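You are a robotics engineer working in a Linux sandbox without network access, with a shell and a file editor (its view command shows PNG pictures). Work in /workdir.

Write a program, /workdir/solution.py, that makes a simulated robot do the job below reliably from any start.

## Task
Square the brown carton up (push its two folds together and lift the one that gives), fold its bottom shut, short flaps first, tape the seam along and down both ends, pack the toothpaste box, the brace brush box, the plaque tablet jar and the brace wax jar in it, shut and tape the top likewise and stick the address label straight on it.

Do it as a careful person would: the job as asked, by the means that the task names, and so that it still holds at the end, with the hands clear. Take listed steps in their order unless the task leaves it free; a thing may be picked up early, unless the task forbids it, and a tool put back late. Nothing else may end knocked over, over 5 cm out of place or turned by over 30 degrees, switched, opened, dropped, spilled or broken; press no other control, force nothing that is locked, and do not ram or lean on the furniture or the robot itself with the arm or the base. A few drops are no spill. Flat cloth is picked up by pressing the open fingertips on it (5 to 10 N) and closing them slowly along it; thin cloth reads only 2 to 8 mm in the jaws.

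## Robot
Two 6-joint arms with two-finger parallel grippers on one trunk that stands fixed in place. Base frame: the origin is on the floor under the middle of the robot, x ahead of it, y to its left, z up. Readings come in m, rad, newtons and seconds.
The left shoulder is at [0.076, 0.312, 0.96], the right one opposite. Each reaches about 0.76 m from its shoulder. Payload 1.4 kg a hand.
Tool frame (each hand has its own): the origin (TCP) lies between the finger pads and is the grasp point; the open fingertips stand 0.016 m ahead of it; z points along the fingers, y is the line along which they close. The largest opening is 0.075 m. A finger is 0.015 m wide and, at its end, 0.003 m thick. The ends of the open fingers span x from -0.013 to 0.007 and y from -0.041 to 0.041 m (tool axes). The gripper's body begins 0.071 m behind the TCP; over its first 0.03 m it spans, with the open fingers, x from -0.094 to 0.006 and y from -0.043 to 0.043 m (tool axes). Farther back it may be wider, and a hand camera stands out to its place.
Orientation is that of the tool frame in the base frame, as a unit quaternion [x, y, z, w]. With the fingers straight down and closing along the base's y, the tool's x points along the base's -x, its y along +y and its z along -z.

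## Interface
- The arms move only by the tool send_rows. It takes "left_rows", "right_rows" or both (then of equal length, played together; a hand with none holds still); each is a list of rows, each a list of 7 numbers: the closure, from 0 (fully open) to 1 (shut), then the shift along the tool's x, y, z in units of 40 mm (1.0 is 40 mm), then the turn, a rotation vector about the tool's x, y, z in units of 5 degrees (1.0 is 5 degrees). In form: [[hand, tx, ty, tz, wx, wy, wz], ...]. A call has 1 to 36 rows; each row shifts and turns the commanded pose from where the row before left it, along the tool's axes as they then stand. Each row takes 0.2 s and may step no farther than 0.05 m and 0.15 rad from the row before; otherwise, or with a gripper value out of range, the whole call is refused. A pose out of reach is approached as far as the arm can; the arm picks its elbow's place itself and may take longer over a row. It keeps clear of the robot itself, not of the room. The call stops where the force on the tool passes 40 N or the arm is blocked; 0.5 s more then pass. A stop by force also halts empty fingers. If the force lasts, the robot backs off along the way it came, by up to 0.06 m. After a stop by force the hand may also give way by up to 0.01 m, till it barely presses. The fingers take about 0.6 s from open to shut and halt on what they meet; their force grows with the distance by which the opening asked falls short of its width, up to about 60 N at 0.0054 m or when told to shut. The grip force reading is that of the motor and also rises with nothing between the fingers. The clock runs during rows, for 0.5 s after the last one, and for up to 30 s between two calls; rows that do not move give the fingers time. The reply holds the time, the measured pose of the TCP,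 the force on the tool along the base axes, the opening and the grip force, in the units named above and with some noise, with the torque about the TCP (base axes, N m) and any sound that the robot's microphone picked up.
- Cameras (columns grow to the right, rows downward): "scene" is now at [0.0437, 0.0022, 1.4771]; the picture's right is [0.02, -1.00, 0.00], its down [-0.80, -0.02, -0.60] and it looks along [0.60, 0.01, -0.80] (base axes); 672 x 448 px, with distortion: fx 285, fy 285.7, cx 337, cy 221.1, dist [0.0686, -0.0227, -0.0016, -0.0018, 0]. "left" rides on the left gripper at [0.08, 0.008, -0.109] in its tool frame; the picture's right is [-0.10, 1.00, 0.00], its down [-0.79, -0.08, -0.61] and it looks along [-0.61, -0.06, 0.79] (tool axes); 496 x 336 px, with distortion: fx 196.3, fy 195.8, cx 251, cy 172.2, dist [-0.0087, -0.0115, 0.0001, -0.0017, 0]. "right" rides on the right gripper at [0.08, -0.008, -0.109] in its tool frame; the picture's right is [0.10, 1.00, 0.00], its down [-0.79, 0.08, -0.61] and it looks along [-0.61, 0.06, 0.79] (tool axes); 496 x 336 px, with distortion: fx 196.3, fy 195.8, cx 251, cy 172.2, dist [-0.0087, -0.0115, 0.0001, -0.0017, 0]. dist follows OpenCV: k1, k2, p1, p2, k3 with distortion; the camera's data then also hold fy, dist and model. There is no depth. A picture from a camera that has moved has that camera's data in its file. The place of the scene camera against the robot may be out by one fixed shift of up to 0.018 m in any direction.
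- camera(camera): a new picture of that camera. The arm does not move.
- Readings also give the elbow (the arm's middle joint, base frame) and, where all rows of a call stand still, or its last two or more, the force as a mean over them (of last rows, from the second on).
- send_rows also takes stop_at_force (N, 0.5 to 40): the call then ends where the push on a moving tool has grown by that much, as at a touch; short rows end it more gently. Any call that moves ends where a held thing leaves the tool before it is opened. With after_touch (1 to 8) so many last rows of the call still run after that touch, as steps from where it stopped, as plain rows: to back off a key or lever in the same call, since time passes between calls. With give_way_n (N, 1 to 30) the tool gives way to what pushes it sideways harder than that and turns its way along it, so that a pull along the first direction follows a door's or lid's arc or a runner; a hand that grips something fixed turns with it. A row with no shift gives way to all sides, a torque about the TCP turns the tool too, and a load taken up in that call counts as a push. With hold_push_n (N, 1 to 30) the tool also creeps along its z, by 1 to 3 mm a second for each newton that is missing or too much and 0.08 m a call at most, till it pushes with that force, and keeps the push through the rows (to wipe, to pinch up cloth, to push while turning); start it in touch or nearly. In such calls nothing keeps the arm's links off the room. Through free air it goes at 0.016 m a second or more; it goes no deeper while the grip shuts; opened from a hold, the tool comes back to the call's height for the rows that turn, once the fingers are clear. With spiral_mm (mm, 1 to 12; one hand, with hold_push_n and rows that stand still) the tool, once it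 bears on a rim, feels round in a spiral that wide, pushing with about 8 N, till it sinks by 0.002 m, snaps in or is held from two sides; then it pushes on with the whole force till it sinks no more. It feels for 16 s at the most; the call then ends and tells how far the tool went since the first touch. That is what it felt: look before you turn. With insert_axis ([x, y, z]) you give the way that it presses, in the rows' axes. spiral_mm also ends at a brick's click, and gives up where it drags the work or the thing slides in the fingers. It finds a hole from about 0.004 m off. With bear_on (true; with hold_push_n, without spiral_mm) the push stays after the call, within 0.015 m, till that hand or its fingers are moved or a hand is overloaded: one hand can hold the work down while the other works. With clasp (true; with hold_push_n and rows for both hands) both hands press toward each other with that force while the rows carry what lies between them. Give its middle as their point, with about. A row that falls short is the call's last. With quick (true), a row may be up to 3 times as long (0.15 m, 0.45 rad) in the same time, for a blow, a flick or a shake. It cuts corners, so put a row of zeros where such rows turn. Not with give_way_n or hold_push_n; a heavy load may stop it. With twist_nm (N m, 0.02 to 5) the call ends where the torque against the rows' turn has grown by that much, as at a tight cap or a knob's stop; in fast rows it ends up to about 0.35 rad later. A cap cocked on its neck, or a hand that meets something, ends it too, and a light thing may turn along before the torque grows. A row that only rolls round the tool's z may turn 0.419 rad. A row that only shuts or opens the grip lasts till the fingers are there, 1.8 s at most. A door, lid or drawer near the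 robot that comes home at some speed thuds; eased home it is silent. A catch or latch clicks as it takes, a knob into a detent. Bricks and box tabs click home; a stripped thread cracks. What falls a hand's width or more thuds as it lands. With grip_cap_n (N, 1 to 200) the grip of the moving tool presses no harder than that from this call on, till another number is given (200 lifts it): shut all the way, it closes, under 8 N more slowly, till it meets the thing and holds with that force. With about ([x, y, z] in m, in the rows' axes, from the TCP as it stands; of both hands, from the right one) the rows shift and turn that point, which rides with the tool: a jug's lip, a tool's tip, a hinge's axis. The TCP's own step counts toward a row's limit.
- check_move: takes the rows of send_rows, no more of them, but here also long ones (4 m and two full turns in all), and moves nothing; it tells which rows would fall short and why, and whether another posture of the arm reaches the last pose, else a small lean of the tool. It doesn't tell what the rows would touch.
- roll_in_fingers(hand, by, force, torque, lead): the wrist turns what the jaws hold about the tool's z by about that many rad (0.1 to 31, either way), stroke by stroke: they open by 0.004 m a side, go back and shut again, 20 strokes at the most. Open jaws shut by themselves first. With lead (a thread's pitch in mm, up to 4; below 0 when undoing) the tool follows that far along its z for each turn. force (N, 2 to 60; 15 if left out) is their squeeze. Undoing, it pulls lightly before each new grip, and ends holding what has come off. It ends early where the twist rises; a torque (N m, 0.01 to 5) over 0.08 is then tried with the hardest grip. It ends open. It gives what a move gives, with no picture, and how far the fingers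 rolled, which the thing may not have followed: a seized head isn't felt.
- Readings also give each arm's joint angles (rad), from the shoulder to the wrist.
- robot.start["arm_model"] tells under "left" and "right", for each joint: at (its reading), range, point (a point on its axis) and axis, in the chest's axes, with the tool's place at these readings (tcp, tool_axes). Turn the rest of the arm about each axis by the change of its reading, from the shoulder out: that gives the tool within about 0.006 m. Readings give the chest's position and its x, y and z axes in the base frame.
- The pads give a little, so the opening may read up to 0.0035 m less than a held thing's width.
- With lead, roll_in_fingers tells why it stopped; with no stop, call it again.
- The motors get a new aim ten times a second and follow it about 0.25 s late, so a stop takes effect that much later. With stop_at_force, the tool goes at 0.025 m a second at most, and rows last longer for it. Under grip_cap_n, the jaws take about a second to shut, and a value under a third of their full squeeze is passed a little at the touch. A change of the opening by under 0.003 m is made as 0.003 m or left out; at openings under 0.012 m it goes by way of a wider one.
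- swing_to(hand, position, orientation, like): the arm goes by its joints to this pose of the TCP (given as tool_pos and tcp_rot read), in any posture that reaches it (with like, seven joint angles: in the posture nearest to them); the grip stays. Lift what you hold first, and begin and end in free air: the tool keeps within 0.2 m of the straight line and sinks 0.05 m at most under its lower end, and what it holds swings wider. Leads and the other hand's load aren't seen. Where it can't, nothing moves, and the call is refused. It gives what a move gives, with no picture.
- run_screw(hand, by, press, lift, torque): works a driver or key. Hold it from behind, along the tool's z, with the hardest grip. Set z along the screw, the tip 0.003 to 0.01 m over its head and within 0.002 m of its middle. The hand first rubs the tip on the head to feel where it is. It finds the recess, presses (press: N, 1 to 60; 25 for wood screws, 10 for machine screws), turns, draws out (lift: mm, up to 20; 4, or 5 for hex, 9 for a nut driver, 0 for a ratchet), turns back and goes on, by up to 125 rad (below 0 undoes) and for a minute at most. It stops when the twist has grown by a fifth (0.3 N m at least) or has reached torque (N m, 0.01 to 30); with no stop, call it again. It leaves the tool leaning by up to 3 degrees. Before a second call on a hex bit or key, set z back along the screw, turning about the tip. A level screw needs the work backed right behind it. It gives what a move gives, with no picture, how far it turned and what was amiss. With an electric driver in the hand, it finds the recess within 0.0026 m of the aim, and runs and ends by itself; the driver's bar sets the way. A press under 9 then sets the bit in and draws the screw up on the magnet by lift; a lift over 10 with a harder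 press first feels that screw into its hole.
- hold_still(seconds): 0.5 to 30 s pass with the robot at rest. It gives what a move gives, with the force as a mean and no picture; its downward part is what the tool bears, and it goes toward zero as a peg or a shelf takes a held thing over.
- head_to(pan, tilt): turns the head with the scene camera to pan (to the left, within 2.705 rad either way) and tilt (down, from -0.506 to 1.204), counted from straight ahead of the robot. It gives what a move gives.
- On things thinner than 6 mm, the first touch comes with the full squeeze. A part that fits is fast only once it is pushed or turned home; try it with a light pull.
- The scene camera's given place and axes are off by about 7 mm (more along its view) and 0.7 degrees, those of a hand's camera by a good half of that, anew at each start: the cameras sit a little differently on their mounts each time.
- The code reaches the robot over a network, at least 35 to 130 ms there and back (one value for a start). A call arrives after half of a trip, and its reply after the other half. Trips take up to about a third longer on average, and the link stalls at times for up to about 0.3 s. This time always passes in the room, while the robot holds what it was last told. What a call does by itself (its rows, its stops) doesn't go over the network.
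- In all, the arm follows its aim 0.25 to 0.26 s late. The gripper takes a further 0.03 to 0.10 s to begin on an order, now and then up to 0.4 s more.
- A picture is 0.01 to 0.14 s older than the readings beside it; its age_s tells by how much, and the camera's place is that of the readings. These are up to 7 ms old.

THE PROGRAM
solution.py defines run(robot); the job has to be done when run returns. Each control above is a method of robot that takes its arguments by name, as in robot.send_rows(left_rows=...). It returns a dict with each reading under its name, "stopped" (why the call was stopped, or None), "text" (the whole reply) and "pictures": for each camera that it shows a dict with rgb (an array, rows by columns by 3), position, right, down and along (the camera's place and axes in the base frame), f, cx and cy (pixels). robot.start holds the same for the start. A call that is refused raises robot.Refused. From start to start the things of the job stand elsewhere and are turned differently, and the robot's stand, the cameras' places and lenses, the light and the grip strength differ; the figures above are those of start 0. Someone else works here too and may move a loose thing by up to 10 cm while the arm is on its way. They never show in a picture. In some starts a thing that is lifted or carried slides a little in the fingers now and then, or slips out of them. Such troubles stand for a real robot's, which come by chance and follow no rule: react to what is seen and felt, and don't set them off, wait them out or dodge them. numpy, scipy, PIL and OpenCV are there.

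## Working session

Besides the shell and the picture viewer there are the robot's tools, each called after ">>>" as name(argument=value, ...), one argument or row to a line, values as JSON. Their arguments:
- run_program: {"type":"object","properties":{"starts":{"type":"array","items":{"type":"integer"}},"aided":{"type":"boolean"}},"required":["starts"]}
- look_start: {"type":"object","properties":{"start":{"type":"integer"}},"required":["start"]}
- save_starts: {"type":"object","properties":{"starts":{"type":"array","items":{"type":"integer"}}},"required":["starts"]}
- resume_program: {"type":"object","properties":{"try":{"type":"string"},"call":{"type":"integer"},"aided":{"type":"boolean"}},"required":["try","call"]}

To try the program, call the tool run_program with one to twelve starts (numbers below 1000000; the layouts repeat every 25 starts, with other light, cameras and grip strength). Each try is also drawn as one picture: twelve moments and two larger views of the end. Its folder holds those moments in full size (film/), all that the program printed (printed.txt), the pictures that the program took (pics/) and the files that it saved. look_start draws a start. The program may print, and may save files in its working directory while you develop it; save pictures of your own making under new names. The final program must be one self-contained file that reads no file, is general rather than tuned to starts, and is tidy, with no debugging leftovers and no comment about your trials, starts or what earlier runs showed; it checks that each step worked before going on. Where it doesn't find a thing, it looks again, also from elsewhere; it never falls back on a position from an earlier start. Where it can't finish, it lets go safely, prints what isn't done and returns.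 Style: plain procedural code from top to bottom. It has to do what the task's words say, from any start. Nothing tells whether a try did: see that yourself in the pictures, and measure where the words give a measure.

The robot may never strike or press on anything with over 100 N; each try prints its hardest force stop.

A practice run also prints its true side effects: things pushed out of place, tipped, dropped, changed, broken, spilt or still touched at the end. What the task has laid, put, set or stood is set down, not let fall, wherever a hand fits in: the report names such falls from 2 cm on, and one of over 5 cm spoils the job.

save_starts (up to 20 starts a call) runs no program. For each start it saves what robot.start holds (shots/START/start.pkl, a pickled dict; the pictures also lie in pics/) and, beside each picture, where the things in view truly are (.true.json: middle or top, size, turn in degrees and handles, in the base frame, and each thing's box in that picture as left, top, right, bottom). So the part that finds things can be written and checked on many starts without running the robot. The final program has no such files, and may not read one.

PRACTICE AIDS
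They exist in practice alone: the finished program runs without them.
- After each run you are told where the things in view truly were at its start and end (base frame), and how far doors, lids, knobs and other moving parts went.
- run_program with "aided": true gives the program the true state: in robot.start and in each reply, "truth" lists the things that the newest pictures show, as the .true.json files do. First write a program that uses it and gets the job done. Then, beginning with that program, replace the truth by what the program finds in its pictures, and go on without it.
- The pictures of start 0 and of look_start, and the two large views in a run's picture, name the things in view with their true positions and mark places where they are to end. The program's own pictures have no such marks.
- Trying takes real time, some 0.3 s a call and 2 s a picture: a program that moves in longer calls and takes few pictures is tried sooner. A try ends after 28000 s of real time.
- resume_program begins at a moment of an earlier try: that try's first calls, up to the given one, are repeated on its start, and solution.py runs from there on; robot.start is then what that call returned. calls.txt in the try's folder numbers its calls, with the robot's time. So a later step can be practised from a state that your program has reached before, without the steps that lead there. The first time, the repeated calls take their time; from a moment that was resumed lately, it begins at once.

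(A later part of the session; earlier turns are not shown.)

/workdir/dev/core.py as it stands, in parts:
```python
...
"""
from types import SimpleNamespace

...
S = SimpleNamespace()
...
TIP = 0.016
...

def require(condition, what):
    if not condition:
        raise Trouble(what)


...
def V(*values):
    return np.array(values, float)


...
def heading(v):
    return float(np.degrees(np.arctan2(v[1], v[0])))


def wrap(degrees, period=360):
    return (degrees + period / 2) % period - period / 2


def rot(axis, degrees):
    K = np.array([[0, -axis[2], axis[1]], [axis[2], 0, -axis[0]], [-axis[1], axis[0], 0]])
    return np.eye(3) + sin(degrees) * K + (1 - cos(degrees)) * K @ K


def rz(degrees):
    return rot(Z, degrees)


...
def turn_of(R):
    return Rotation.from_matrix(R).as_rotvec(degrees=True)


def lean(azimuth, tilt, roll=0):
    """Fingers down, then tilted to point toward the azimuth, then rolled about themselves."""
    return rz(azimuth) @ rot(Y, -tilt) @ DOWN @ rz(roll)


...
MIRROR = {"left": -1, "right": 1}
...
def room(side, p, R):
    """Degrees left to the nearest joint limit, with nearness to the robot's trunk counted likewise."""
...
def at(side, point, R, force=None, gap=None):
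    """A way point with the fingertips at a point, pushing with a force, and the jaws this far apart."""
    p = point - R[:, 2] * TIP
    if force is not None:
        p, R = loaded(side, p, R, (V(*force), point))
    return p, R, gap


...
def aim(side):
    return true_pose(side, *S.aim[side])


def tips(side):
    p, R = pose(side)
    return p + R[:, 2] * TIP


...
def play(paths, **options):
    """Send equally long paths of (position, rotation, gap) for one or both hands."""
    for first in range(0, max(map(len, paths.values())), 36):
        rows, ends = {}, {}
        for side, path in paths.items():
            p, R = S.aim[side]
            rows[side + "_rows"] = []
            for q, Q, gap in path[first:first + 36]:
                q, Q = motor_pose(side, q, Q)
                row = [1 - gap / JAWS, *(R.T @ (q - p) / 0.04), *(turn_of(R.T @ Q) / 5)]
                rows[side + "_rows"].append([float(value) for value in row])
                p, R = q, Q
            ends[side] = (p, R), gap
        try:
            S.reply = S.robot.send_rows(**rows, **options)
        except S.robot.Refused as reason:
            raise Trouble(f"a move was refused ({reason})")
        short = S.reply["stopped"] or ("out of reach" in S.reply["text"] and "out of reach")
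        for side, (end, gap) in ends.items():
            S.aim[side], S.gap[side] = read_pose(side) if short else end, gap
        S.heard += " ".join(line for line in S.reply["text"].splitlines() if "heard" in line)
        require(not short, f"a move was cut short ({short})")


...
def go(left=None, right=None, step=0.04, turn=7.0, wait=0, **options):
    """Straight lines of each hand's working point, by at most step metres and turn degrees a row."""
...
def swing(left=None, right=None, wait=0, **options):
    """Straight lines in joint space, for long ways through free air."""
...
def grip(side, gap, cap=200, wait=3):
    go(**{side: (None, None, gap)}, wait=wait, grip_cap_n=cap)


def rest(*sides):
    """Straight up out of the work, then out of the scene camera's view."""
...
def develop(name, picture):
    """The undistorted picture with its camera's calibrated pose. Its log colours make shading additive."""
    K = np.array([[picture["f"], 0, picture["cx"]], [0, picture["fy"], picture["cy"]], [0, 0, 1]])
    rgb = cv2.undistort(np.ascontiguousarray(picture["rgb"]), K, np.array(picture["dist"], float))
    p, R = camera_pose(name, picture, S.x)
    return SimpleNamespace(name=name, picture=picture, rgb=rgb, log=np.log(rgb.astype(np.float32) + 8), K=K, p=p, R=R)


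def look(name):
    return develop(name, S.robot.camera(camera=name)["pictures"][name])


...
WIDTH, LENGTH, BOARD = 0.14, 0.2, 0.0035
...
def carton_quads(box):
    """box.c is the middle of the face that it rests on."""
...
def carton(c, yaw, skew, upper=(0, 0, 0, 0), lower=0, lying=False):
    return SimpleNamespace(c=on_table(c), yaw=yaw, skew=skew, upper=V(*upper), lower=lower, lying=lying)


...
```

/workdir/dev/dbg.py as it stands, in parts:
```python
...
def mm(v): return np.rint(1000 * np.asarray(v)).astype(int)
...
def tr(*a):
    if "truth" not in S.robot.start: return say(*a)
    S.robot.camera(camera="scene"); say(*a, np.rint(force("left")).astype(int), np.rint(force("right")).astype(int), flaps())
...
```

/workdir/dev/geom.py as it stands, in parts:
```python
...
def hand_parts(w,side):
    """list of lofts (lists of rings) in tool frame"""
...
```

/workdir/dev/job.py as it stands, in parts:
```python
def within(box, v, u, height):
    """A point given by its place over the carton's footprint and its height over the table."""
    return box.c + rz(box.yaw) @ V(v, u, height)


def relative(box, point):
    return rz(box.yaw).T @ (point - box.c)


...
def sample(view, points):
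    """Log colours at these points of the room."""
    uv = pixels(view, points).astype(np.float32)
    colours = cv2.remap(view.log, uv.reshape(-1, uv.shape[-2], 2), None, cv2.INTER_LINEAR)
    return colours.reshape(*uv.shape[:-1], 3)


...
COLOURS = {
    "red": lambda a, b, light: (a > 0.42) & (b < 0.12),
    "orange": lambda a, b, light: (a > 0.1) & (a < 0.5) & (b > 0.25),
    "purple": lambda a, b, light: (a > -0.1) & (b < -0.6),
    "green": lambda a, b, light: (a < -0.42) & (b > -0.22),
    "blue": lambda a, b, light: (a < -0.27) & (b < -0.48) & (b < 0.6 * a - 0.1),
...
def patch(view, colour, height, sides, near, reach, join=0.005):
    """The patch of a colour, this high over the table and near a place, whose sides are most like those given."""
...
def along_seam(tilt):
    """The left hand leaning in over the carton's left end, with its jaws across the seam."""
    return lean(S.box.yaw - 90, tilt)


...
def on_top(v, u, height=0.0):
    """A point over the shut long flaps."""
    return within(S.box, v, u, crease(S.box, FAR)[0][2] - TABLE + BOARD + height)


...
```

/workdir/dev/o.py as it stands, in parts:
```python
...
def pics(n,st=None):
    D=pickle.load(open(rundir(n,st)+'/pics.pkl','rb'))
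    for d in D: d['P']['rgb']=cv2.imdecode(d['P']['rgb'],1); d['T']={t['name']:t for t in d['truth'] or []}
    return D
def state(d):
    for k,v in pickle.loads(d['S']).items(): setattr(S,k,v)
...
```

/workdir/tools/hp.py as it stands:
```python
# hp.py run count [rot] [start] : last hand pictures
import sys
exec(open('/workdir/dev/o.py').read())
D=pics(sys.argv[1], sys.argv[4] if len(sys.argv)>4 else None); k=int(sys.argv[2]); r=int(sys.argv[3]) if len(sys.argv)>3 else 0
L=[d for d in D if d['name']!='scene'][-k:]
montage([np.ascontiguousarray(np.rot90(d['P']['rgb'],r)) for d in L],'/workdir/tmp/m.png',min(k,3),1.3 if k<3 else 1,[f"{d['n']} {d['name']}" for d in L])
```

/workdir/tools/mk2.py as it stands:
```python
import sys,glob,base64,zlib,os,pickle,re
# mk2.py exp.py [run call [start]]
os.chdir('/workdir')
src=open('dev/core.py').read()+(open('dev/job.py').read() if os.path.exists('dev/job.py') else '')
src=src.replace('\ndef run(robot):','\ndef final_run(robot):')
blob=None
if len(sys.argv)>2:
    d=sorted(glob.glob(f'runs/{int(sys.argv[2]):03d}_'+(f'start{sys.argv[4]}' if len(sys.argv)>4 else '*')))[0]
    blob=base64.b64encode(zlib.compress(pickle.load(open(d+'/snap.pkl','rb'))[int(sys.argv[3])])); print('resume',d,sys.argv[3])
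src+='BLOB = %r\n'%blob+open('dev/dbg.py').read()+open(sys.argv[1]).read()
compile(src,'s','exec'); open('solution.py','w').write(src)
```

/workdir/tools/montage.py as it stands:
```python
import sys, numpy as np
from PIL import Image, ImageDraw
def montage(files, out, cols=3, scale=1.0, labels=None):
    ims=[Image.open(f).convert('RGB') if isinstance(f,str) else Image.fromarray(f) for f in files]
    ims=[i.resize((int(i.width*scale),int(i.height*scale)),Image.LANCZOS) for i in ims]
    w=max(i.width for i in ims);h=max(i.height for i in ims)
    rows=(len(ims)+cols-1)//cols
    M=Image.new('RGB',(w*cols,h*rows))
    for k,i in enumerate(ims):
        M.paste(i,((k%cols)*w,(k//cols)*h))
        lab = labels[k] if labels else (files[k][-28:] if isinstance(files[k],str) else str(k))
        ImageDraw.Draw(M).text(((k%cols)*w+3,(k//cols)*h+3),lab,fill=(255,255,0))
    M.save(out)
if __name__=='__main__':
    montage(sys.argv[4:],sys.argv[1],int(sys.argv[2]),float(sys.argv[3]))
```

>>> resume_program(
  try="runs/073_start1",
  call=246,
  aided=true,
)

```text
start 1: the program ran to its end; ended at 475 s after 6 calls; force stops 0; side effects: pk label is still touched; picture: runs/075_start1/film.png
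truly, at the start (base frame, m): brown carton middle [0.454, 0.01, 0.742], turned -90.0 degrees; toothpaste box middle [0.559, 0.249, 0.759], turned -91.0 degrees; brown carton inside top [0.409, 0.01, 0.813], turned -90.0 degrees; brace brush box middle [0.476, 0.251, 0.755], turned -91.0 degrees; plaque tablet jar middle [0.382, 0.292, 0.764], turned -91.0 degrees; brace wax jar middle [0.381, 0.214, 0.76], turned -91.0 degrees; address label middle [0.452, -0.475, 0.815], turned -99.0 degrees; folded teal t-shirt middle [0.444, 0.482, 0.792], turned -90.0 degrees; folded teal t-shirt middle [0.445, 0.483, 0.771], turned -89.0 degrees; label feeder middle [0.483, -0.479, 0.777], turned -99.0 degrees; folded teal t-shirt middle [0.449, 0.476, 0.75], turned -91.0 degrees; red tape gun middle [0.463, -0.299, 0.769], turned 2.0 degrees; brown carton back bottom flap middle [0.368, -0.13, 0.751], turned to 0.0 degrees (shut 90.0, open 0.0); white goods tray middle [0.461, 0.251, 0.745], turned -91.0 degrees; brown carton back wall middle [0.454, -0.13, 0.751], turned to 178.0 degrees (shut 90.0, open 0.0)
truly, at the end (base frame, m): brown carton middle [0.41, -0.066, 0.861], turned -36.0 degrees; toothpaste box middle [0.559, 0.249, 0.759], turned -91.0 degrees; brown carton inside top [0.452, -0.008, 0.906], turned -36.0 degrees; brace brush box middle [0.476, 0.251, 0.755], turned -91.0 degrees; plaque tablet jar middle [0.382, 0.292, 0.764], turned -91.0 degrees; brace wax jar middle [0.381, 0.214, 0.76], turned -91.0 degrees; address label middle [0.453, -0.475, 0.818], turned -98.0 degrees; label feeder middle [0.483, -0.479, 0.777], turned -99.0 degrees; red tape gun middle [0.344, -0.345, 0.769], turned 60.0 degrees; folded teal t-shirt middle [0.444, 0.482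, 0.792], turned -90.0 degrees; folded teal t-shirt middle [0.445, 0.483, 0.771], turned -89.0 degrees; folded teal t-shirt middle [0.449, 0.476, 0.75], turned -91.0 degrees; white goods tray middle [0.461, 0.251, 0.745], turned -91.0 degrees; brown carton front top flap middle [0.411, -0.065, 0.775], turned to 1.4 degrees (shut 90.0, open 0.0); brown carton front bottom flap middle [0.431, -0.037, 0.912], turned to 90.3 degrees (shut 90.0, open 0.0); brown carton left wall middle [0.373, 0.05, 0.861], turned to 87.3 degrees (shut 90.0, open 0.0)
truly, parts that move: brown carton back bottom flap turns from 90 (shut) to 0 (open) degrees: 0 at the start, 0 to 0 on the way, 0 at the end; brown carton back wall turns from 90 (shut) to 0 (open) degrees: 178 at the start, 178 to 178 on the way, 178 at the end; brown carton left wall turns from 90 (shut) to 0 (open) degrees: 87.3 at the start, 87.3 to 87.3 on the way, 87.3 at the end; brown carton front top flap turns from 90 (shut) to 0 (open) degrees: 1.4 at the start, 1.4 to 1.4 on the way, 1.4 at the end; brown carton right wall turns from 90 (shut) to 0 (open) degrees: 87.3 at the start, 87.3 to 87.3 on the way, 87.3 at the end; brown carton front bottom flap turns from 90 (shut) to 0 (open) degrees: 90.3 at the start, 90.3 to 90.3 on the way, 90.3 at the end; brown carton right top flap turns from 90 (shut) to 0 (open) degrees: -0 at the start, -0 to -0 on the way, -0 at the end
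[251] astride [-378 -276   75] -99.0 0 [0.814, 0.816] [ 0  1 -1] [0 1 0] FBF=90 LW=87 |[410 -66 861] -36 90
[252] !! stopped in row 4 (right hand): the held thing left the tool; the commanded pose is now the measured one stopped in row 4 (right hand): the held thing left the tool; the commanded pose is now the measured one
FAILED Trouble('a move was cut short (stopped in row 4 (right hand): the held thing left the tool; the commanded pose is now the measured one)') ['main:1209', 'grip:273', 'go:259', 'travel:250', 'play:233', 'require:27']
```

```bash
cd /workdir; python3 - <<'E'
s=open('dev/core.py').read()
s=s.replace('''def require(condition''','''class Lost(Trouble):
    """Something that was between the fingers has left them."""


def require(condition''')
s=s.replace('''        require(not short, f"a move was cut short ({short})")
''','''        if short:
            raise (Lost if "left the tool" in short else Trouble)(f"a move was cut short ({short})")
''')
s=s.replace('''    go(**{side: (None, None, gap)}, wait=wait, grip_cap_n=cap)
''','''    """Move the jaws alone. A thing that brushes both of them on the way does not end this."""
    goal = {side: (*aim(side), gap)}
    for _ in range(3):
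        with suppress(Lost):
            return go(**goal, wait=wait, grip_cap_n=cap)
''')
s=s.replace("from types import SimpleNamespace","from contextlib import suppress\nfrom types import SimpleNamespace")
open('dev/core.py','w').write(s)
E
python3 tools/mk2.py dev/e1.py 73 246
```

```text
resume runs/073_start1 246
```

>>> resume_program(
  try="runs/073_start1",
  call=246,
  aided=true,
)

```text
start 1: the program ran to its end; ended at 507 s after 45 calls; force stops 0; side effects: pk label is still touched; picture: runs/076_start1/film.png
truly, at the start (base frame, m): brown carton middle [0.454, 0.01, 0.742], turned -90.0 degrees; toothpaste box middle [0.559, 0.249, 0.759], turned -91.0 degrees; brown carton inside top [0.409, 0.01, 0.813], turned -90.0 degrees; brace brush box middle [0.476, 0.251, 0.755], turned -91.0 degrees; plaque tablet jar middle [0.382, 0.292, 0.764], turned -91.0 degrees; brace wax jar middle [0.381, 0.214, 0.76], turned -91.0 degrees; address label middle [0.452, -0.475, 0.815], turned -99.0 degrees; folded teal t-shirt middle [0.444, 0.482, 0.792], turned -90.0 degrees; folded teal t-shirt middle [0.445, 0.483, 0.771], turned -89.0 degrees; label feeder middle [0.483, -0.479, 0.777], turned -99.0 degrees; folded teal t-shirt middle [0.449, 0.476, 0.75], turned -91.0 degrees; red tape gun middle [0.463, -0.299, 0.769], turned 2.0 degrees; brown carton back bottom flap middle [0.368, -0.13, 0.751], turned to 0.0 degrees (shut 90.0, open 0.0); white goods tray middle [0.461, 0.251, 0.745], turned -91.0 degrees; brown carton back wall middle [0.454, -0.13, 0.751], turned to 178.0 degrees (shut 90.0, open 0.0)
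truly, at the end (base frame, m): brown carton middle [0.5, -0.131, 0.864], turned -10.0 degrees; brown carton inside top [0.513, -0.059, 0.907], turned -10.0 degrees; brace brush box middle [0.476, 0.251, 0.755], turned -91.0 degrees; plaque tablet jar middle [0.382, 0.292, 0.764], turned -91.0 degrees; brace wax jar middle [0.381, 0.214, 0.76], turned -91.0 degrees; address label middle [0.48, -0.075, 0.95], turned 79.0 degrees; brown carton front bottom flap middle [0.507, -0.095, 0.914], turned to 90.3 degrees (shut 90.0, open 0.0); brown carton left bottom flap middle [0.45, -0.05, 0.908], turned to 91.9 degrees (shut 90.0, open 0.0); brown carton back bottom flap middle [0.525, -0.025, 0.913], turned to 90.3 degrees (shut 90.0, open 0.0); brown carton left wall middle [0.415, -0.043, 0.863], turned to 87.3 degrees (shut 90.0, open 0.0); brown carton back wall middle [0.531, 0.01, 0.861], turned to 92.7 degrees (shut 90.0, open 0.0); brown carton right wall middle [0.616, -0.078, 0.863], turned to 87.3 degrees (shut 90.0, open 0.0); brown carton front top flap middle [0.5, -0.131, 0.778], turned to 1.3 degrees (shut 90.0, open 0.0); brown carton left top flap middle [0.416, -0.044, 0.78], turned to 0.7 degrees (shut 90.0, open 0.0); brown carton back top flap middle [0.531, 0.008, 0.775], turned to 0.9 degrees (shut 90.0, open 0.0); leaflet middle [0.76, -0.106, 0.873], turned -84.0 degrees
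truly, parts that move: brown carton back bottom flap turns from 90 (shut) to 0 (open) degrees: 0 at the start, 0 to 90.3 on the way, 90.3 at the end; brown carton back wall turns from 90 (shut) to 0 (open) degrees: 178 at the start, 92.7 to 178 on the way, 92.7 at the end; brown carton left wall turns from 90 (shut) to 0 (open) degrees: 87.3 at the start, 87.3 to 87.3 on the way, 87.3 at the end; brown carton front top flap turns from 90 (shut) to 0 (open) degrees: 1.4 at the start, 1.3 to 1.4 on the way, 1.3 at the end; brown carton right wall turns from 90 (shut) to 0 (open) degrees: 87.3 at the start, 87.3 to 87.3 on the way, 87.3 at the end; brown carton front bottom flap turns from 90 (shut) to 0 (open) degrees: 90.3 at the start, 90.3 to 90.3 on the way, 90.3 at the end; brown carton right top flap turns from 90 (shut) to 0 (open) degrees: -0 at the start, -0 to -0 on the way, -0 at the end; brown carton left bottom flap turns from 90 (shut) to 0 (open) degrees: 92 at the start, 91.9 to 92 on the way, 91.9 at the end
[251] astride [-378 -276   75] -99.0 0 [0.814, 0.816] [ 0  1 -1] [ 0  1 -1] FBF=90 LW=87 |[410 -66 861] -36 90
[255] pinched 0.0007 [-375 -282   87] -99.0 0 [0.815, 0.839] [0 0 1] [-6  3  7] FBF=90 LW=87 |[410 -66 861] -36 90
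[257] pulled [-385 -260   96] -99.0 21 [0.815, 0.858] [0 0 0] [0 0 0] FBF=90 LW=87 |[410 -66 861] -36 90
[260] up [ 395 -462  933] [0.409, -0.468, 0.902] [-398 -237  162] -99.0 61 [0.857, 0.946] [0 0 0] [ 0  0 -1] FBF=90 LW=87 |[410 -66 861] -36 90
[264] over [-36  15 287] [-27  29 255] 52.0 67 [0.948, 1.041] [0 0 0] [-1  0 -1] BBF=90 FBF=90 LBF=92 LW=87 RBF=91 |[410 -66 861] -36 90
[267] arc 65 [-36  15 264] [-26  30 231] 53.0 67 [0.924, 1.018] [0 0 0] [1 0 0] BBF=90 FBF=90 LBF=92 LW=87 RBF=91 |[410 -66 861] -36 90
[270] arc 62 [-35  13 253] [-25  29 221] 53.0 66 [0.915, 1.007] [0 0 1] [1 1 0] BBF=90 FBF=90 LBF=92 LW=87 RBF=91 |[410 -66 861] -36 90
[273] arc 50 [-35  -2 242] [-25  22 215] 53.0 54 [0.914, 0.996] [0 0 1] [0 0 0] BBF=90 FBF=90 LBF=92 LW=87 RBF=91 |[410 -66 861] -36 90
[276] arc 35 [-35 -17 224] [-25  14 206] 53.0 38 [0.914, 0.978] [0 0 0] [-1  0 -1] BBF=90 FBF=90 LBF=92 LW=87 RBF=91 |[410 -66 861] -36 90
[279] arc 20 [-35 -27 205] [-24   9 195] 53.0 24 [0.914, 0.957] [-1  0  1] [-2  0  1] BBF=90 FBF=90 LBF=92 LW=87 RBF=91 |[410 -66 861] -36 90
[282] arc 10 [-34 -32 190] [-23   6 188] 53.0 4 [0.914, 0.942] [0 0 0] [-1 -1  0] BBF=90 FBF=90 LBF=92 LW=87 RBF=91 |[411 -66 862] -36 90
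[285] open [-24   4 186] 53.0 9 [0.914, 0.938] [ 1 -1  0] [0 1 0] BBF=90 FBF=90 LBF=92 LW=87 RBF=91 |[411 -66 861] -36 90
[288] back [-32 -28 187] 62.0 19 [0.914, 0.941] [0 0 0] [-2  0  0] BBF=90 FBF=90 LBF=92 LW=87 RBF=91 |[438 -94 861] -27 90
[291] away [-40 -61 210] 79.0 85 [0.915, 0.986] [1 0 0] [5 0 0] BBF=90 FBF=90 LBF=92 LW=87 RBF=91 |[ 500 -131  864] -10 91
```

```bash
cd /workdir; cat > tmp/t.py <<'E'
exec(open('dev/o.py').read())
D=pics(76)
L=[d for d in D if d['name']=='left']; R=[d for d in D if d['name']=='right']
ims=[cv2.resize(np.ascontiguousarray(d['P']['rgb'][::-1,::-1][90:300,100:410]),None,fx=1.5,fy=1.5,interpolation=cv2.INTER_CUBIC) for d in [L[i] for i in (0,2,4,5,6,7,8,9)]]
ims+=[cv2.resize(np.ascontiguousarray(d['P']['rgb'][20:230,100:410]),None,fx=1.5,fy=1.5,interpolation=cv2.INTER_CUBIC) for d in R]
montage(ims,'tmp/m.png',3,1,[str(d['n']) for d in [L[i] for i in (0,2,4,5,6,7,8,9)]+R])
E
python3 tmp/t.py
```

```text
(no output)
```

View /workdir/tmp/m.png

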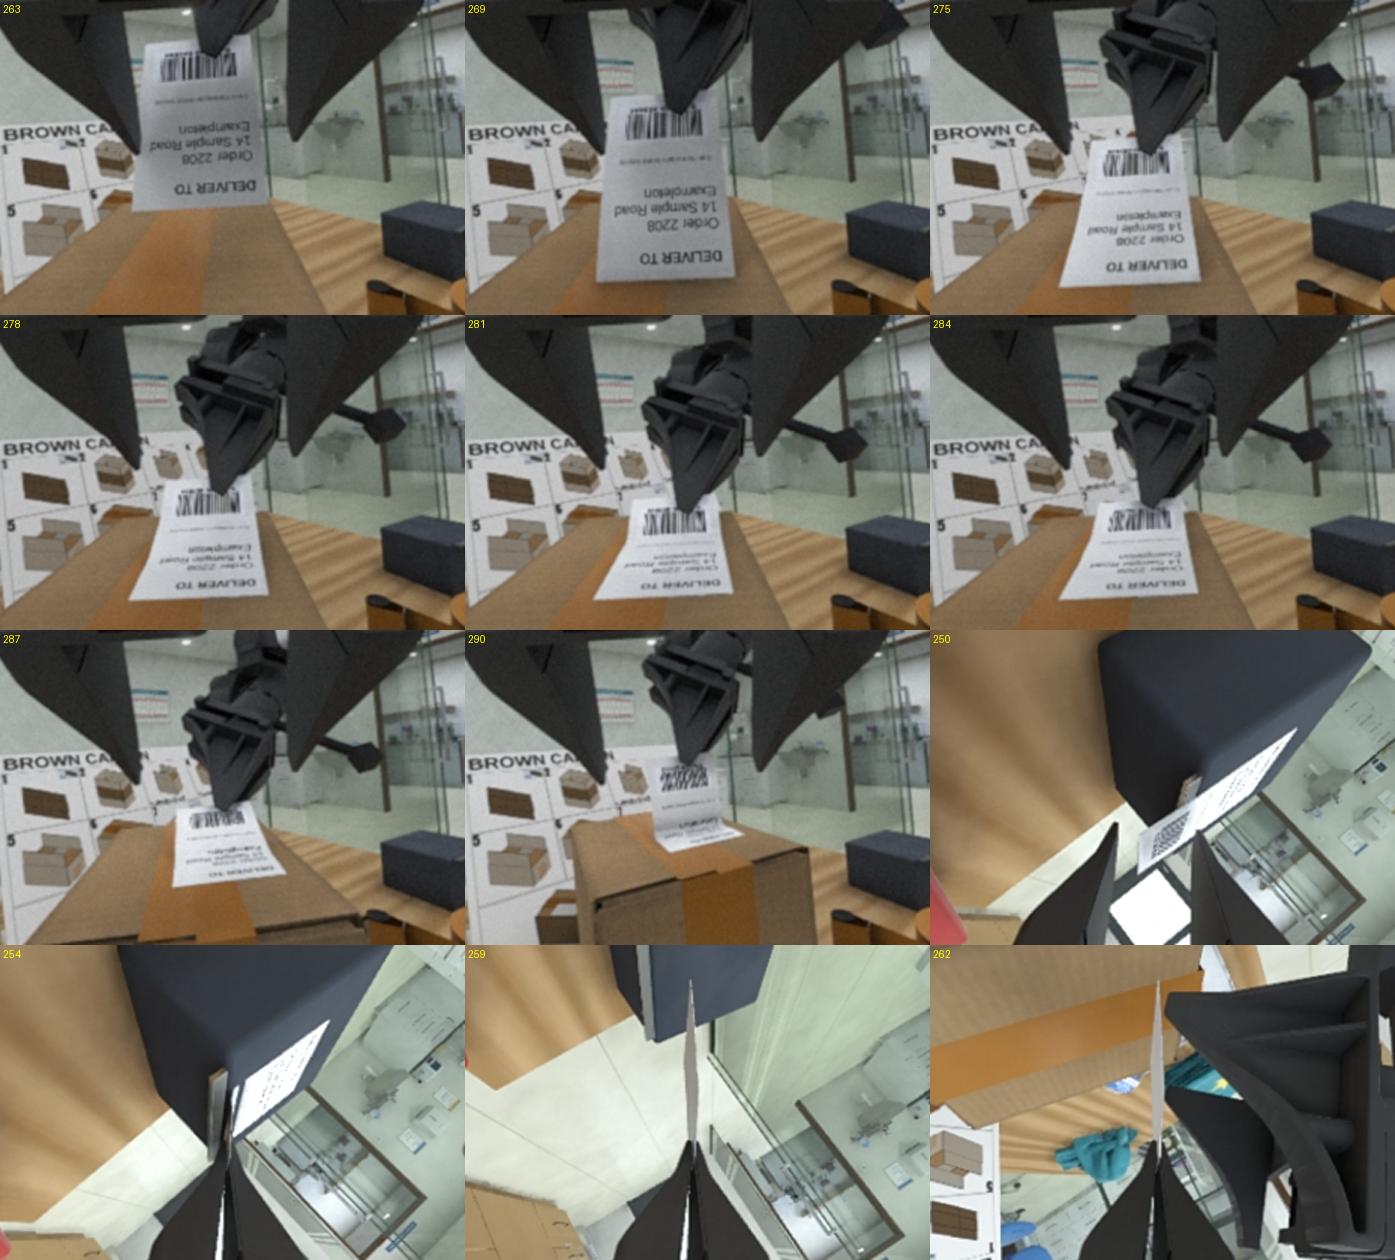

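```bash
cd /workdir
cat > dev/e1.py <<'E'
def lab(): t = TRUTH["address label"]; return mm(relative(S.box, V(*t["centre"]) + V(0.001, 0.005, 0))), t["yaw"], t["tilt"], t["foot_top_z"]
def main():
    def R(G, pitch): return G @ rot(Y, pitch) @ lean(-35, 90, 90)
    B = rz(S.box.yaw + 90); top = on_top(-0.031, 0.051)
    def rub(u, h=0, f=0): return at("left", on_top(-0.025, u, h), along_seam(45), -f * Z, 0.025)
    swing(left=rub(0.06, 0.04)); go(left=rub(0.042, 0.012), step=0.01); go(left=[rub(0.042, -0.002), rub(0.042, 0, 6), rub(-0.005, 0, 6), rub(-0.005, 0, 10)], step=0.005)
    tr("rubbed", mm(relative(S.box, tips("left"))), *lab())
    grip("right", 0.015); look("left"); tr("open", *lab())
    for d in (0.095, 0.105, 0.115, 0.125, 0.14, 0.16):
        go(right=at("right", top + B @ V(-d, 0, 0.012), R(B, 42)), step=0.005); look("left"); tr("back", d, mm(relative(S.box, tips("right"))), *lab())
    go(right=at("right", top + B @ V(-0.17, 0, 0.06), R(B, 60)), step=0.01); look("left"); tr("away", *lab())
    go(left=[rub(-0.005, 0, 6), rub(-0.048, 0, 6), rub(-0.048, 0.003), rub(-0.03, 0.06)], step=0.005); look("left"); tr("done", *lab())
    rest(); tr("rest", *lab())
E
python3 tools/mk2.py dev/e1.py 76 282
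```

```text
resume runs/076_start1 282
```

>>> resume_program(
  try="runs/076_start1",
  call=282,
  aided=true,
)

```text
start 1: the program ran to its end; ended at 521 s after 23 calls; force stops 0; side effects: pk label is still touched; picture: runs/077_start1/film.png
truly, at the start (base frame, m): brown carton middle [0.454, 0.01, 0.742], turned -90.0 degrees; toothpaste box middle [0.559, 0.249, 0.759], turned -91.0 degrees; brown carton inside top [0.409, 0.01, 0.813], turned -90.0 degrees; brace brush box middle [0.476, 0.251, 0.755], turned -91.0 degrees; plaque tablet jar middle [0.382, 0.292, 0.764], turned -91.0 degrees; brace wax jar middle [0.381, 0.214, 0.76], turned -91.0 degrees; address label middle [0.452, -0.475, 0.815], turned -99.0 degrees; folded teal t-shirt middle [0.444, 0.482, 0.792], turned -90.0 degrees; folded teal t-shirt middle [0.445, 0.483, 0.771], turned -89.0 degrees; label feeder middle [0.483, -0.479, 0.777], turned -99.0 degrees; folded teal t-shirt middle [0.449, 0.476, 0.75], turned -91.0 degrees; red tape gun middle [0.463, -0.299, 0.769], turned 2.0 degrees; brown carton back bottom flap middle [0.368, -0.13, 0.751], turned to 0.0 degrees (shut 90.0, open 0.0); white goods tray middle [0.461, 0.251, 0.745], turned -91.0 degrees; brown carton back wall middle [0.454, -0.13, 0.751], turned to 178.0 degrees (shut 90.0, open 0.0)
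truly, at the end (base frame, m): brown carton middle [0.42, -0.073, 0.861], turned -36.0 degrees; toothpaste box middle [0.559, 0.249, 0.759], turned -91.0 degrees; brown carton inside top [0.463, -0.015, 0.906], turned -36.0 degrees; brace brush box middle [0.476, 0.251, 0.755], turned -91.0 degrees; plaque tablet jar middle [0.382, 0.292, 0.764], turned -91.0 degrees; brace wax jar middle [0.381, 0.214, 0.76], turned -91.0 degrees; address label middle [0.45, -0.034, 0.914], turned 53.0 degrees; brown carton front bottom flap middle [0.441, -0.045, 0.912], turned to 90.3 degrees (shut 90.0, open 0.0); brown carton right bottom flap middle [0.52, -0.055, 0.908], turned to 90.7 degrees (shut 90.0, open 0.0); brown carton left bottom flap middle [0.411, 0.021, 0.907], turned to 91.9 degrees (shut 90.0, open 0.0); brown carton back bottom flap middle [0.489, 0.01, 0.912], turned to 90.3 degrees (shut 90.0, open 0.0); brown carton right wall middle [0.547, -0.077, 0.861], turned to 87.3 degrees (shut 90.0, open 0.0); brown carton left wall middle [0.383, 0.043, 0.861], turned to 87.3 degrees (shut 90.0, open 0.0); brown carton back wall middle [0.51, 0.039, 0.861], turned to 92.7 degrees (shut 90.0, open 0.0); brown carton right top flap middle [0.547, -0.078, 0.779], turned to -0.0 degrees (shut 90.0, open 0.0); brown carton front top flap middle [0.421, -0.073, 0.775], turned to 1.2 degrees (shut 90.0, open 0.0)
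truly, parts that move: brown carton back bottom flap turns from 90 (shut) to 0 (open) degrees: 0 at the start, 0 to 90.3 on the way, 90.3 at the end; brown carton back wall turns from 90 (shut) to 0 (open) degrees: 178 at the start, 92.7 to 178 on the way, 92.7 at the end; brown carton left wall turns from 90 (shut) to 0 (open) degrees: 87.3 at the start, 87.3 to 87.3 on the way, 87.3 at the end; brown carton front top flap turns from 90 (shut) to 0 (open) degrees: 1.4 at the start, 1.2 to 1.4 on the way, 1.2 at the end; brown carton right wall turns from 90 (shut) to 0 (open) degrees: 87.3 at the start, 87.3 to 87.3 on the way, 87.3 at the end; brown carton front bottom flap turns from 90 (shut) to 0 (open) degrees: 90.3 at the start, 90.3 to 90.3 on the way, 90.3 at the end; brown carton right bottom flap turns from 90 (shut) to 0 (open) degrees: 90.8 at the start, 90.7 to 90.8 on the way, 90.7 at the end; brown carton right top flap turns from 90 (shut) to 0 (open) degrees: -0 at the start, -0 to -0 on the way, -0 at the end
[286] rubbed [-29  12 175] [-25  -7 186] 53.0 1 [0.914, 0.939] [-4  2 16] [ 1 -1  0] BBF=90 FBF=90 LBF=92 LW=87 RBF=91 |[420 -73 861] -36 90
[289] open [-25  -8 185] 53.0 1 [0.914, 0.937] [-4  3 16] [-1  0  0] BBF=90 FBF=90 LBF=92 LW=87 RBF=91 |[420 -73 861] -36 90
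[292] back 0.095 [-35 -41 190] [-25  -8 185] 53.0 1 [0.914, 0.936] [-4  4 16] [-2  0  0] BBF=90 FBF=90 LBF=92 LW=87 RBF=91 |[420 -73 861] -36 90
[295] back 0.105 [-35 -51 189] [-26 -10 182] 53.0 1 [0.914, 0.93] [-5  4 16] [-3  0 -1] BBF=90 FBF=90 LBF=92 LW=87 RBF=91 |[420 -73 861] -36 90
[298] back 0.115 [-35 -62 189] [-25 -12 174] 53.0 1 [0.914, 0.915] [-4  3 14] [-3 -1  0] BBF=90 FBF=90 LBF=92 LW=87 RBF=91 |[420 -73 861] -36 90
[301] back 0.125 [-35 -72 190] [-25 -12 174] 53.0 1 [0.914, 0.915] [-5  3 14] [-3  1 -1] BBF=90 FBF=90 LBF=92 LW=87 RBF=91 |[420 -73 861] -36 90
[304] back 0.14 [-30 -92 188] [-25 -12 174] 53.0 1 [0.914, 0.915] [-5  4 16] [-5  0  0] BBF=90 FBF=90 LBF=92 LW=87 RBF=91 |[420 -73 861] -36 90
[305] !!  right hand out of reach, approached as far as the arm can: row 2 (row 2: joint 4 at its end (1 is at the shoulder); short by 0.006 m and 0.0 rad)
FAILED Trouble('a move was cut short (out of reach)') ['main:1220', 'go:265', 'travel:256', 'play:239']
```

```bash
cd /workdir; python3 tools/hp.py 77 6 2
```

```text
(no output)
```

View /workdir/tmp/m.png

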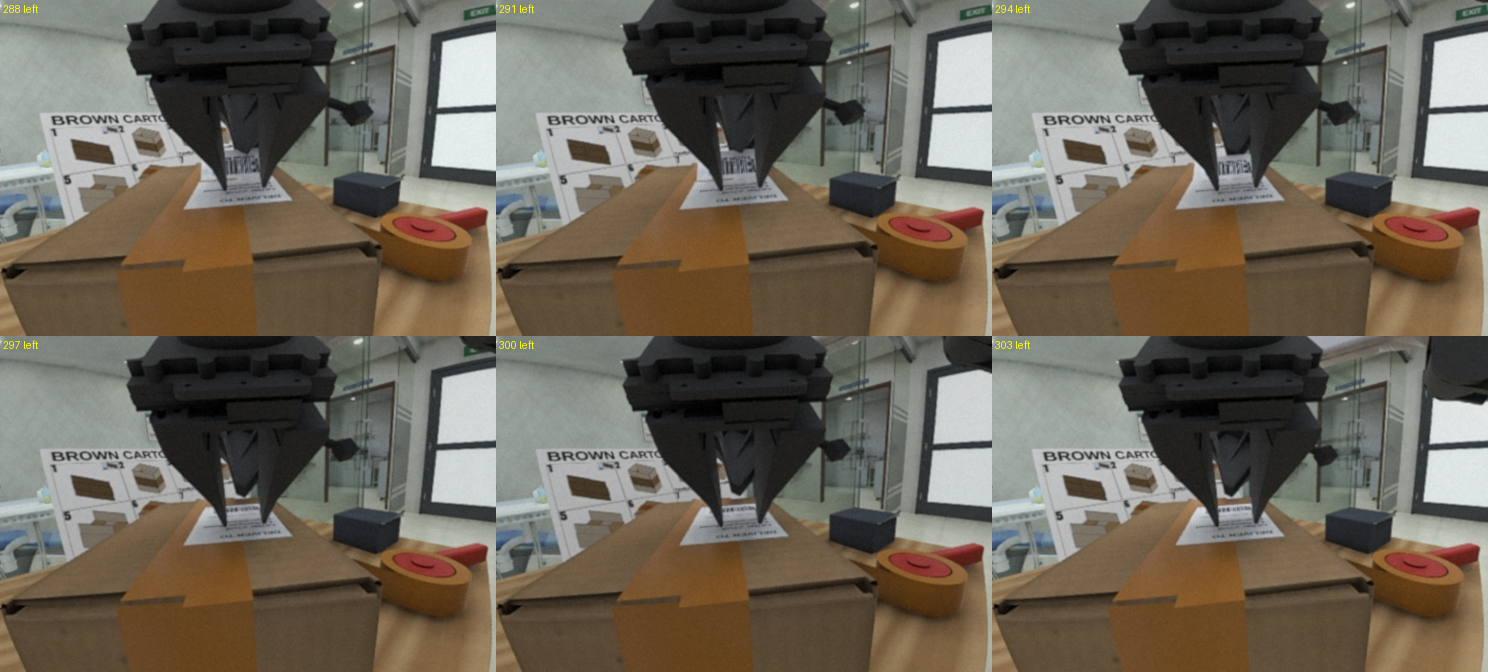

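```bash
cd /workdir
cat > tmp/t.py <<'E'
exec(open('dev/o.py').read())
ims=[]
for run,ns in ((74,(248,250,252)),):
  for d in pics(run):
    if d['n'] in ns:
        state(d); v=develop(d['name'],d['P']); t=d['T']['address label']
        pts=V(*t['centre'])+V(0,0.005,0)+np.array([V(x,y,0) for x,y in ((0.03,-0.03),(-0.045,0),(0.045,0),(0,0.028),(0,-0.028))])@rz(t['yaw']+90).T
        c=sample(v,pts)-S.tint['right']; print(np.c_[c[:,0]-c[:,1],c[:,1]-c[:,2],c.mean(1)].round(2).tolist())
        COLOURS['white']=lambda a,b,l:(b<-0.15)&(l>0.25)
        p=patch(v,'white',0.075,(0.102,0.066),S.feeder.c-0.03*X,0.1,join=0.008)
        print(p and (mm(p.c[:2]-t['centre'][:2]),round(wrap(p.yaw-t['yaw']-90,180),1),round(p.misfit,2)))
        c=v.log-S.tint['right']; ims.append((255*COLOURS['white'](c[...,0]-c[...,1],c[...,1]-c[...,2],c.mean(2)))[...,None].repeat(3,2).astype(np.uint8))
montage(ims,'tmp/m.png',3,1,None)
for st in (0,1,2,3,4,5,6,7,8,9,10,11,12,13,14,15,16,17,18,19):
    try: D=pics(63,st)
    except Exception: continue
    print(st,[ (d['n'],d['name']) for d in D if 'address label' in d['T']])
E
python3 tmp/t.py
```

```text
[[-0.20000000298023224, -0.30000001192092896, 0.6700000166893005], [-0.20000000298023224, -0.30000001192092896, 0.699999988079071], [-0.20000000298023224, -0.30000001192092896, 0.4000000059604645], [-0.25999999046325684, -0.3700000047683716, -0.36000001430511475], [-0.20000000298023224, -0.30000001192092896, 0.7099999785423279]]
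(array([ 2, -1]), 0.6, 0.03)
[[-0.20000000298023224, -0.28999999165534973, 0.6800000071525574], [-0.20000000298023224, -0.28999999165534973, 0.5600000023841858], [-0.20999999344348907, -0.30000001192092896, 0.6499999761581421], [-0.2800000011920929, -0.36000001430511475, -0.49000000953674316], [-0.20000000298023224, -0.30000001192092896, 0.5199999809265137]]
(array([ 6, -4]), 0.6, 0.23)
[[-0.20000000298023224, -0.30000001192092896, 0.7300000190734863], [-0.20000000298023224, -0.30000001192092896, 0.7400000095367432], [-0.20999999344348907, -0.30000001192092896, 0.46000000834465027], [-0.20000000298023224, -0.30000001192092896, 0.550000011920929], [-0.20000000298023224, -0.28999999165534973, 0.7400000095367432]]
(array([1, 2]), 0.3, 0.08)
0 [(3, 'scene'), (5, 'left'), (7, 'left'), (9, 'left'), (12, 'right'), (14, 'right'), (16, 'right')]
2 [(3, 'scene'), (5, 'left'), (7, 'left'), (9, 'left'), (12, 'right'), (14, 'right'), (16, 'right')]
3 [(3, 'scene'), (5, 'left'), (7, 'left'), (9, 'left'), (12, 'right'), (14, 'right'), (16, 'right')]
4 [(3, 'scene')]
6 [(3, 'scene')]
7 [(3, 'scene'), (5, 'left'), (7, 'left'), (9, 'left'), (12, 'right'), (14, 'right'), (16, 'right')]
8 [(3, 'scene'), (5, 'left'), (7, 'left'), (9, 'left'), (12, 'right'), (14, 'right'), (16, 'right')]
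9 [(3, 'scene'), (5, 'left'), (7, 'left'), (9, 'left'), (12, 'right'), (14, 'right'), (16, 'right')]
12 [(3, 'scene'), (5, 'left'), (7, 'left'), (9, 'left'), (12, 'right'), (14, 'right'), (16, 'right')]
15 [(3, 'scene'), (5, 'left'), (7, 'left'), (9, 'left'), (12, 'right'), (14, 'right'), (16, 'right')]
17 [(3, 'scene'), (5, 'left'), (7, 'left'), (9, 'left'), (12, 'right'), (14, 'right'), (16, 'right')]
19 [(3, 'scene'), (5, 'left'), (7, 'left'), (9, 'left'), (12, 'right'), (14, 'right'), (16, 'right')]
```

```bash
cd /workdir; cat dev/geom.py dev/coll.py; python3 - <<'E'
import sys; sys.argv=['x']
exec(open('/workdir/dev/o.py').read())
d=[d for d in pics(63,0) if d['name']=='left']
ims=[cv2.resize(np.ascontiguousarray(x['P']['rgb']),None,fx=1,fy=1) for x in d]
montage(ims,'/workdir/tmp/m.png',3,1,None)
E
```

```text
import numpy as np, cv2
from scipy.spatial.transform import Rotation as Rot
def project(P, X):
    X=np.atleast_2d(X); C=np.array([P["right"],P["down"],P["along"]])
    q=(X-P["position"])@C.T; x,y=q[:,0]/q[:,2],q[:,1]/q[:,2]
    k1,k2,p1,p2,k3=P["dist"]; r=x*x+y*y; s=1+k1*r+k2*r*r+k3*r**3
    return np.c_[P["cx"]+P["f"]*(x*s+2*p1*x*y+p2*(r+2*x*x)),P["cy"]+P["fy"]*(y*s+p1*(r+2*y*y)+2*p2*x*y)]
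def rect(z,x0,x1,y0,y1): return [(x0,y0,z),(x1,y0,z),(x1,y1,z),(x0,y1,z)]
def ring(z,cx,r,n=10): return [(cx+r*np.cos(a),r*np.sin(a),z) for a in np.linspace(0,2*np.pi,n,endpoint=False)]
def hand_parts(w,side):
    """list of lofts (lists of rings) in tool frame"""
    parts=[]
    for s in (1,-1):
        parts.append([rect(z,x0,x1,s*(w/2),s*(w/2+t)) for z,x0,x1,t in [(0.016,-0.008,0.005,0.003),(-0.005,-0.02,0.006,0.007),(-0.03,-0.04,0.006,0.017),(-0.05,-0.065,0.006,0.025),(-0.058,-0.088,0.006,0.026),(-0.072,-0.088,0.006,0.026)]])
    parts.append([rect(z,-0.094,0.006,-0.046,0.046) for z in (-0.066,-0.09)])
    parts.append([ring(z,-0.044,0.03) for z in (-0.09,-0.13,-0.17,-0.2)])
    s=1 if side=="left" else -1
    parts.append([rect(z,0.075,0.105,0.008*s-0.013,0.008*s+0.013) for z in (-0.102,-0.135)])
    parts.append([[(x,0.008*s*f+a,-0.125+b) for a,b in((-.004,-.004),(.004,-.004),(.004,.004),(-.004,.004))] for x,f in((-0.015,0),(0.08,1))])
    return [np.array(p) for p in parts]
def edges(parts):
    E=[]
    for L in parts:
        for r in L: E+=[(r[i],r[(i+1)%len(r)]) for i in range(len(r))]
        for a,b in zip(L[:-1],L[1:]): E+=list(zip(a,b))
    return np.array(E)
import sys; sys.path.insert(0,'/workdir/dev')
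from off import *
from geom import hand_parts, edges
import functools
@functools.lru_cache(None)
def cloud(w,side):
    E=edges(hand_parts(w,side)); P=[]
    for a,b in E:
        n=int(np.linalg.norm(b-a)/0.006)+1; P+= [a+(b-a)*k/n for k in range(n+1)]
    return np.unique(np.round(P,4),axis=0)
def panels(c,yaw,zc,ang):
    """ang: fold angles dict L,R,N,F ; panel=(origin,e1,e2,half1,len2)"""
    out={}
    for k,az,half,w in (("L",90,0.1,0.067),("R",270,0.1,0.067),("N",180,0.07,0.098),("F",0,0.07,0.098)):
        o=rz(yaw+az)@V(1,0,0); t=rz(90)@o; h=V(c[0],c[1],zc)+o*half; a=np.radians(ang.get(k,0))
        out[k]=(h,t,-o*np.sin(a)+V(0,0,np.cos(a)),w,0.07); out["w"+k]=(h,t,V(0,0,-1),w+0.003,zc-0.74)
    return out
def dist(P,pan):
    h,t,e,w,l=pan; d=P-h; a=np.clip(d@t,-w,w); b=np.clip(d@e,0,l)
    return np.linalg.norm(d-np.outer(a,t)-np.outer(b,e),axis=1)
def world(side,pt,R,w=0.0):
    C=cloud(w,side); p,_=tip(pt,R); return p+C@R.T, C
def clearance(side,pt,R,pans,active=(),w=0.0,near=0.03):
    P,C=world(side,pt,R,w); best=(1,"")
    for k,pan in pans.items():
        Q=P[C[:,2]<0.016-near] if k in active else P
        best=min(best,(dist(Q,pan).min(),k))
    return best
from scipy.spatial import cKDTree
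def hh(A,B): return cKDTree(A[::2]).query(B[::2])[0].min()
def stroke_R(yaw, az, ln, sd, roll): return rz(yaw + az + 180) @ rot([1,0,0], sd) @ rot([0,1,0], -ln) @ DOWN @ rz(roll)
def flap_pt(c, yaw, az, half, zc, a, side=0, r=0.05, off=0.005):
    a = np.radians(a); out = rz(yaw + az) @ V(1,0,0); n = out*np.cos(a) + V(0,0,np.sin(a)); e = -out*np.sin(a) + V(0,0,np.cos(a))
    return V(c[0], c[1], zc) + out*half + rz(yaw + az) @ V(0, side, 0) + e*r + n*off
```

```bash
cd /workdir; cat > dev/cloud.py <<'E'
from geom import hand_parts, edges as _edges
import functools
@functools.lru_cache(None)
def cloud(w,side):
    E=_edges(hand_parts(w,side)); P=[]
    for a,b in E:
        n=int(np.linalg.norm(b-a)/0.004)+1; P+= [a+(b-a)*k/n for k in range(n+1)]
    return np.unique(np.round(P,4),axis=0)
def qdist(P,quads):
    o,a,b=quads[:,0],quads[:,1]-quads[:,0],quads[:,3]-quads[:,0]; d=P[:,None]-o
    s=np.clip((d*a).sum(2)/(a*a).sum(1),0,1); t=np.clip((d*b).sum(2)/(b*b).sum(1),0,1)
    return np.linalg.norm(d-s[...,None]*a-t[...,None]*b,axis=2)-BOARD/2
def clear(side,p,R,w,box):
    C=cloud(w,side); D=qdist(p+C@R.T,carton_quads(box)); i,j=np.unravel_index(D.argmin(),D.shape)
    return D.min(), 'FLNR'[j//3], mm(C[i])
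E
cat > tmp/t.py <<'E'
exec(open('dev/o.py').read()); exec(open('dev/cloud.py').read())
box=carton(V(0.44,0.0),10,87,lower=90)
def eased(side, point, R):
    axis = rz(heading(point - V(0.06, -0.3 * MIRROR[side], 0))) @ Y
    return max((rot(axis, -a) @ R for a in range(0, 45, 3)), key=lambda Q: min(room(side, point - TIP * Q[:, 2], Q), 6))
for name,az,u,w,vs,mus,lams in (("paste",0,-0.014,0.046,(-0.02,-0.025,-0.03),(0,),(0,5,10)),("brush",0,-0.06,0.055,(-0.025,-0.031),(12,16,20,24),(0,5,10)),("plaque",0,0.028,0.048,(-0.031,-0.036),(0,-5),(0,5,10)),("wax",-90,0.031,0.052,(0.02,0.028),(-5,-10,-15),(-10,-5,0,5))):
    res=[]
    for v in vs:
      for mu in mus:
        for lam in lams:
          for z in (0.04,0.045,0.05):
            R=lean(box.yaw+az,lam)@rot(X,mu); t=within(box,v,u,z)
            c=clear('left',t-TIP*R[:,2],R,w,box)
            up=min(clear('left',*at('left',q,eased('left',q,R))[:2],w,box)[0] for q in (t+h*Z for h in (0.02,0.05,0.08,0.11,0.13)))
            res.append((round(1000*min(c[0],up)),v,mu,lam,z,round(1000*c[0]),c[1],c[2].tolist(),round(1000*up),round(room('left',t-TIP*R[:,2],R))))
    print(name)
    for z in (0.04,0.045,0.05):
      for r in sorted([r for r in res if r[4]==z],reverse=True)[:3]: print('  ',r)
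for z in (0.13,0.15,0.17,0.19,0.21):
    R=lean(10,5); q=within(box,-0.025,-0.014,z); print(z,np.round(turn_of(eased('left',q,R)@R.T)))
E
python3 tmp/t.py
```

```text
paste
   (2, -0.03, 0, 0, 0.04, 2, 'N', [40, 1, -121], 6, 22)
   (1, -0.025, 0, 0, 0.04, 1, 'F', [-94, -12, -90], 1, 20)
   (0, -0.02, 0, 0, 0.04, 0, 'F', [-90, -46, -90], 0, 19)
   (6, -0.03, 0, 0, 0.045, 6, 'F', [-94, 31, -90], 6, 21)
   (4, -0.025, 0, 5, 0.045, 4, 'N', [36, 8, -121], 8, 27)
   (4, -0.03, 0, 5, 0.045, 4, 'N', [28, 0, -121], 13, 28)
   (9, -0.03, 0, 5, 0.05, 9, 'N', [32, 8, -121], 13, 27)
   (8, -0.025, 0, 5, 0.05, 8, 'F', [-94, -15, -66], 8, 26)
   (7, -0.03, 0, 10, 0.05, 7, 'N', [21, 7, -121], 16, 34)
brush
   (0, -0.025, 24, 0, 0.04, 0, 'N', [48, 1, -129], 1, 49)
   (0, -0.025, 20, 0, 0.04, 0, 'N', [48, 9, -129], 1, 43)
   (0, -0.025, 16, 0, 0.04, 0, 'N', [48, 1, -121], 1, 37)
   (0, -0.025, 24, 0, 0.045, 0, 'N', [48, 9, -121], 1, 49)
   (0, -0.025, 20, 0, 0.045, 0, 'N', [48, 9, -121], 1, 43)
   (0, -0.025, 16, 0, 0.045, 0, 'N', [48, 9, -121], 1, 36)
   (4, -0.031, 16, 0, 0.05, 4, 'N', [40, 9, -121], 6, 38)
   (2, -0.031, 16, 5, 0.05, 2, 'N', [28, 8, -121], 6, 45)
   (1, -0.025, 20, 0, 0.05, 1, 'F', [-94, 46, -78], 1, 43)
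plaque
   (2, -0.031, 0, 0, 0.04, 2, 'N', [40, 1, -121], 7, 30)
   (2, -0.031, -5, 0, 0.04, 2, 'N', [40, 1, -121], 7, 23)
   (2, -0.036, 0, 0, 0.04, 2, 'N', [36, 8, -121], 12, 31)
   (7, -0.031, 0, 0, 0.045, 7, 'F', [-94, -23, -90], 7, 29)
   (7, -0.031, -5, 0, 0.045, 7, 'N', [40, 1, -121], 7, 22)
   (7, -0.036, 0, 0, 0.045, 7, 'N', [36, 8, -121], 12, 30)
   (12, -0.036, 0, 0, 0.05, 12, 'F', [-94, 19, -90], 12, 29)
   (12, -0.036, -5, 0, 0.05, 12, 'N', [36, 0, -121], 12, 22)
   (9, -0.031, 0, 5, 0.05, 9, 'N', [28, 0, -121], 14, 35)
wax
   (1, 0.028, -10, 0, 0.04, 1, 'L', [75, 21, -102], 3, 35)
   (1, 0.028, -15, 0, 0.04, 1, 'L', [72, 3, -121], 3, 42)
   (1, 0.02, -5, 0, 0.04, 1, 'L', [75, 21, -102], 5, 29)
   (4, 0.02, -5, -10, 0.045, 4, 'L', [90, -5, -102], 7, 6)
   (3, 0.02, -5, 5, 0.045, 3, 'L', [60, 2, -121], 5, 35)
   (2, 0.028, -10, 5, 0.045, 2, 'L', [60, 2, -121], 3, 41)
   (7, 0.02, -10, 5, 0.05, 7, 'L', [60, 2, -121], 11, 41)
   (7, 0.02, -10, -10, 0.05, 7, 'L', [90, -5, -102], 11, 17)
   (5, 0.028, -15, 5, 0.05, 5, 'L', [60, 2, -121], 10, 47)
0.13 [0. 0. 0.]
0.15 [-2. -2.  0.]
0.17 [-2. -2.  0.]
0.19 [-4. -4. -0.]
0.21 [-6. -7.  0.]
```

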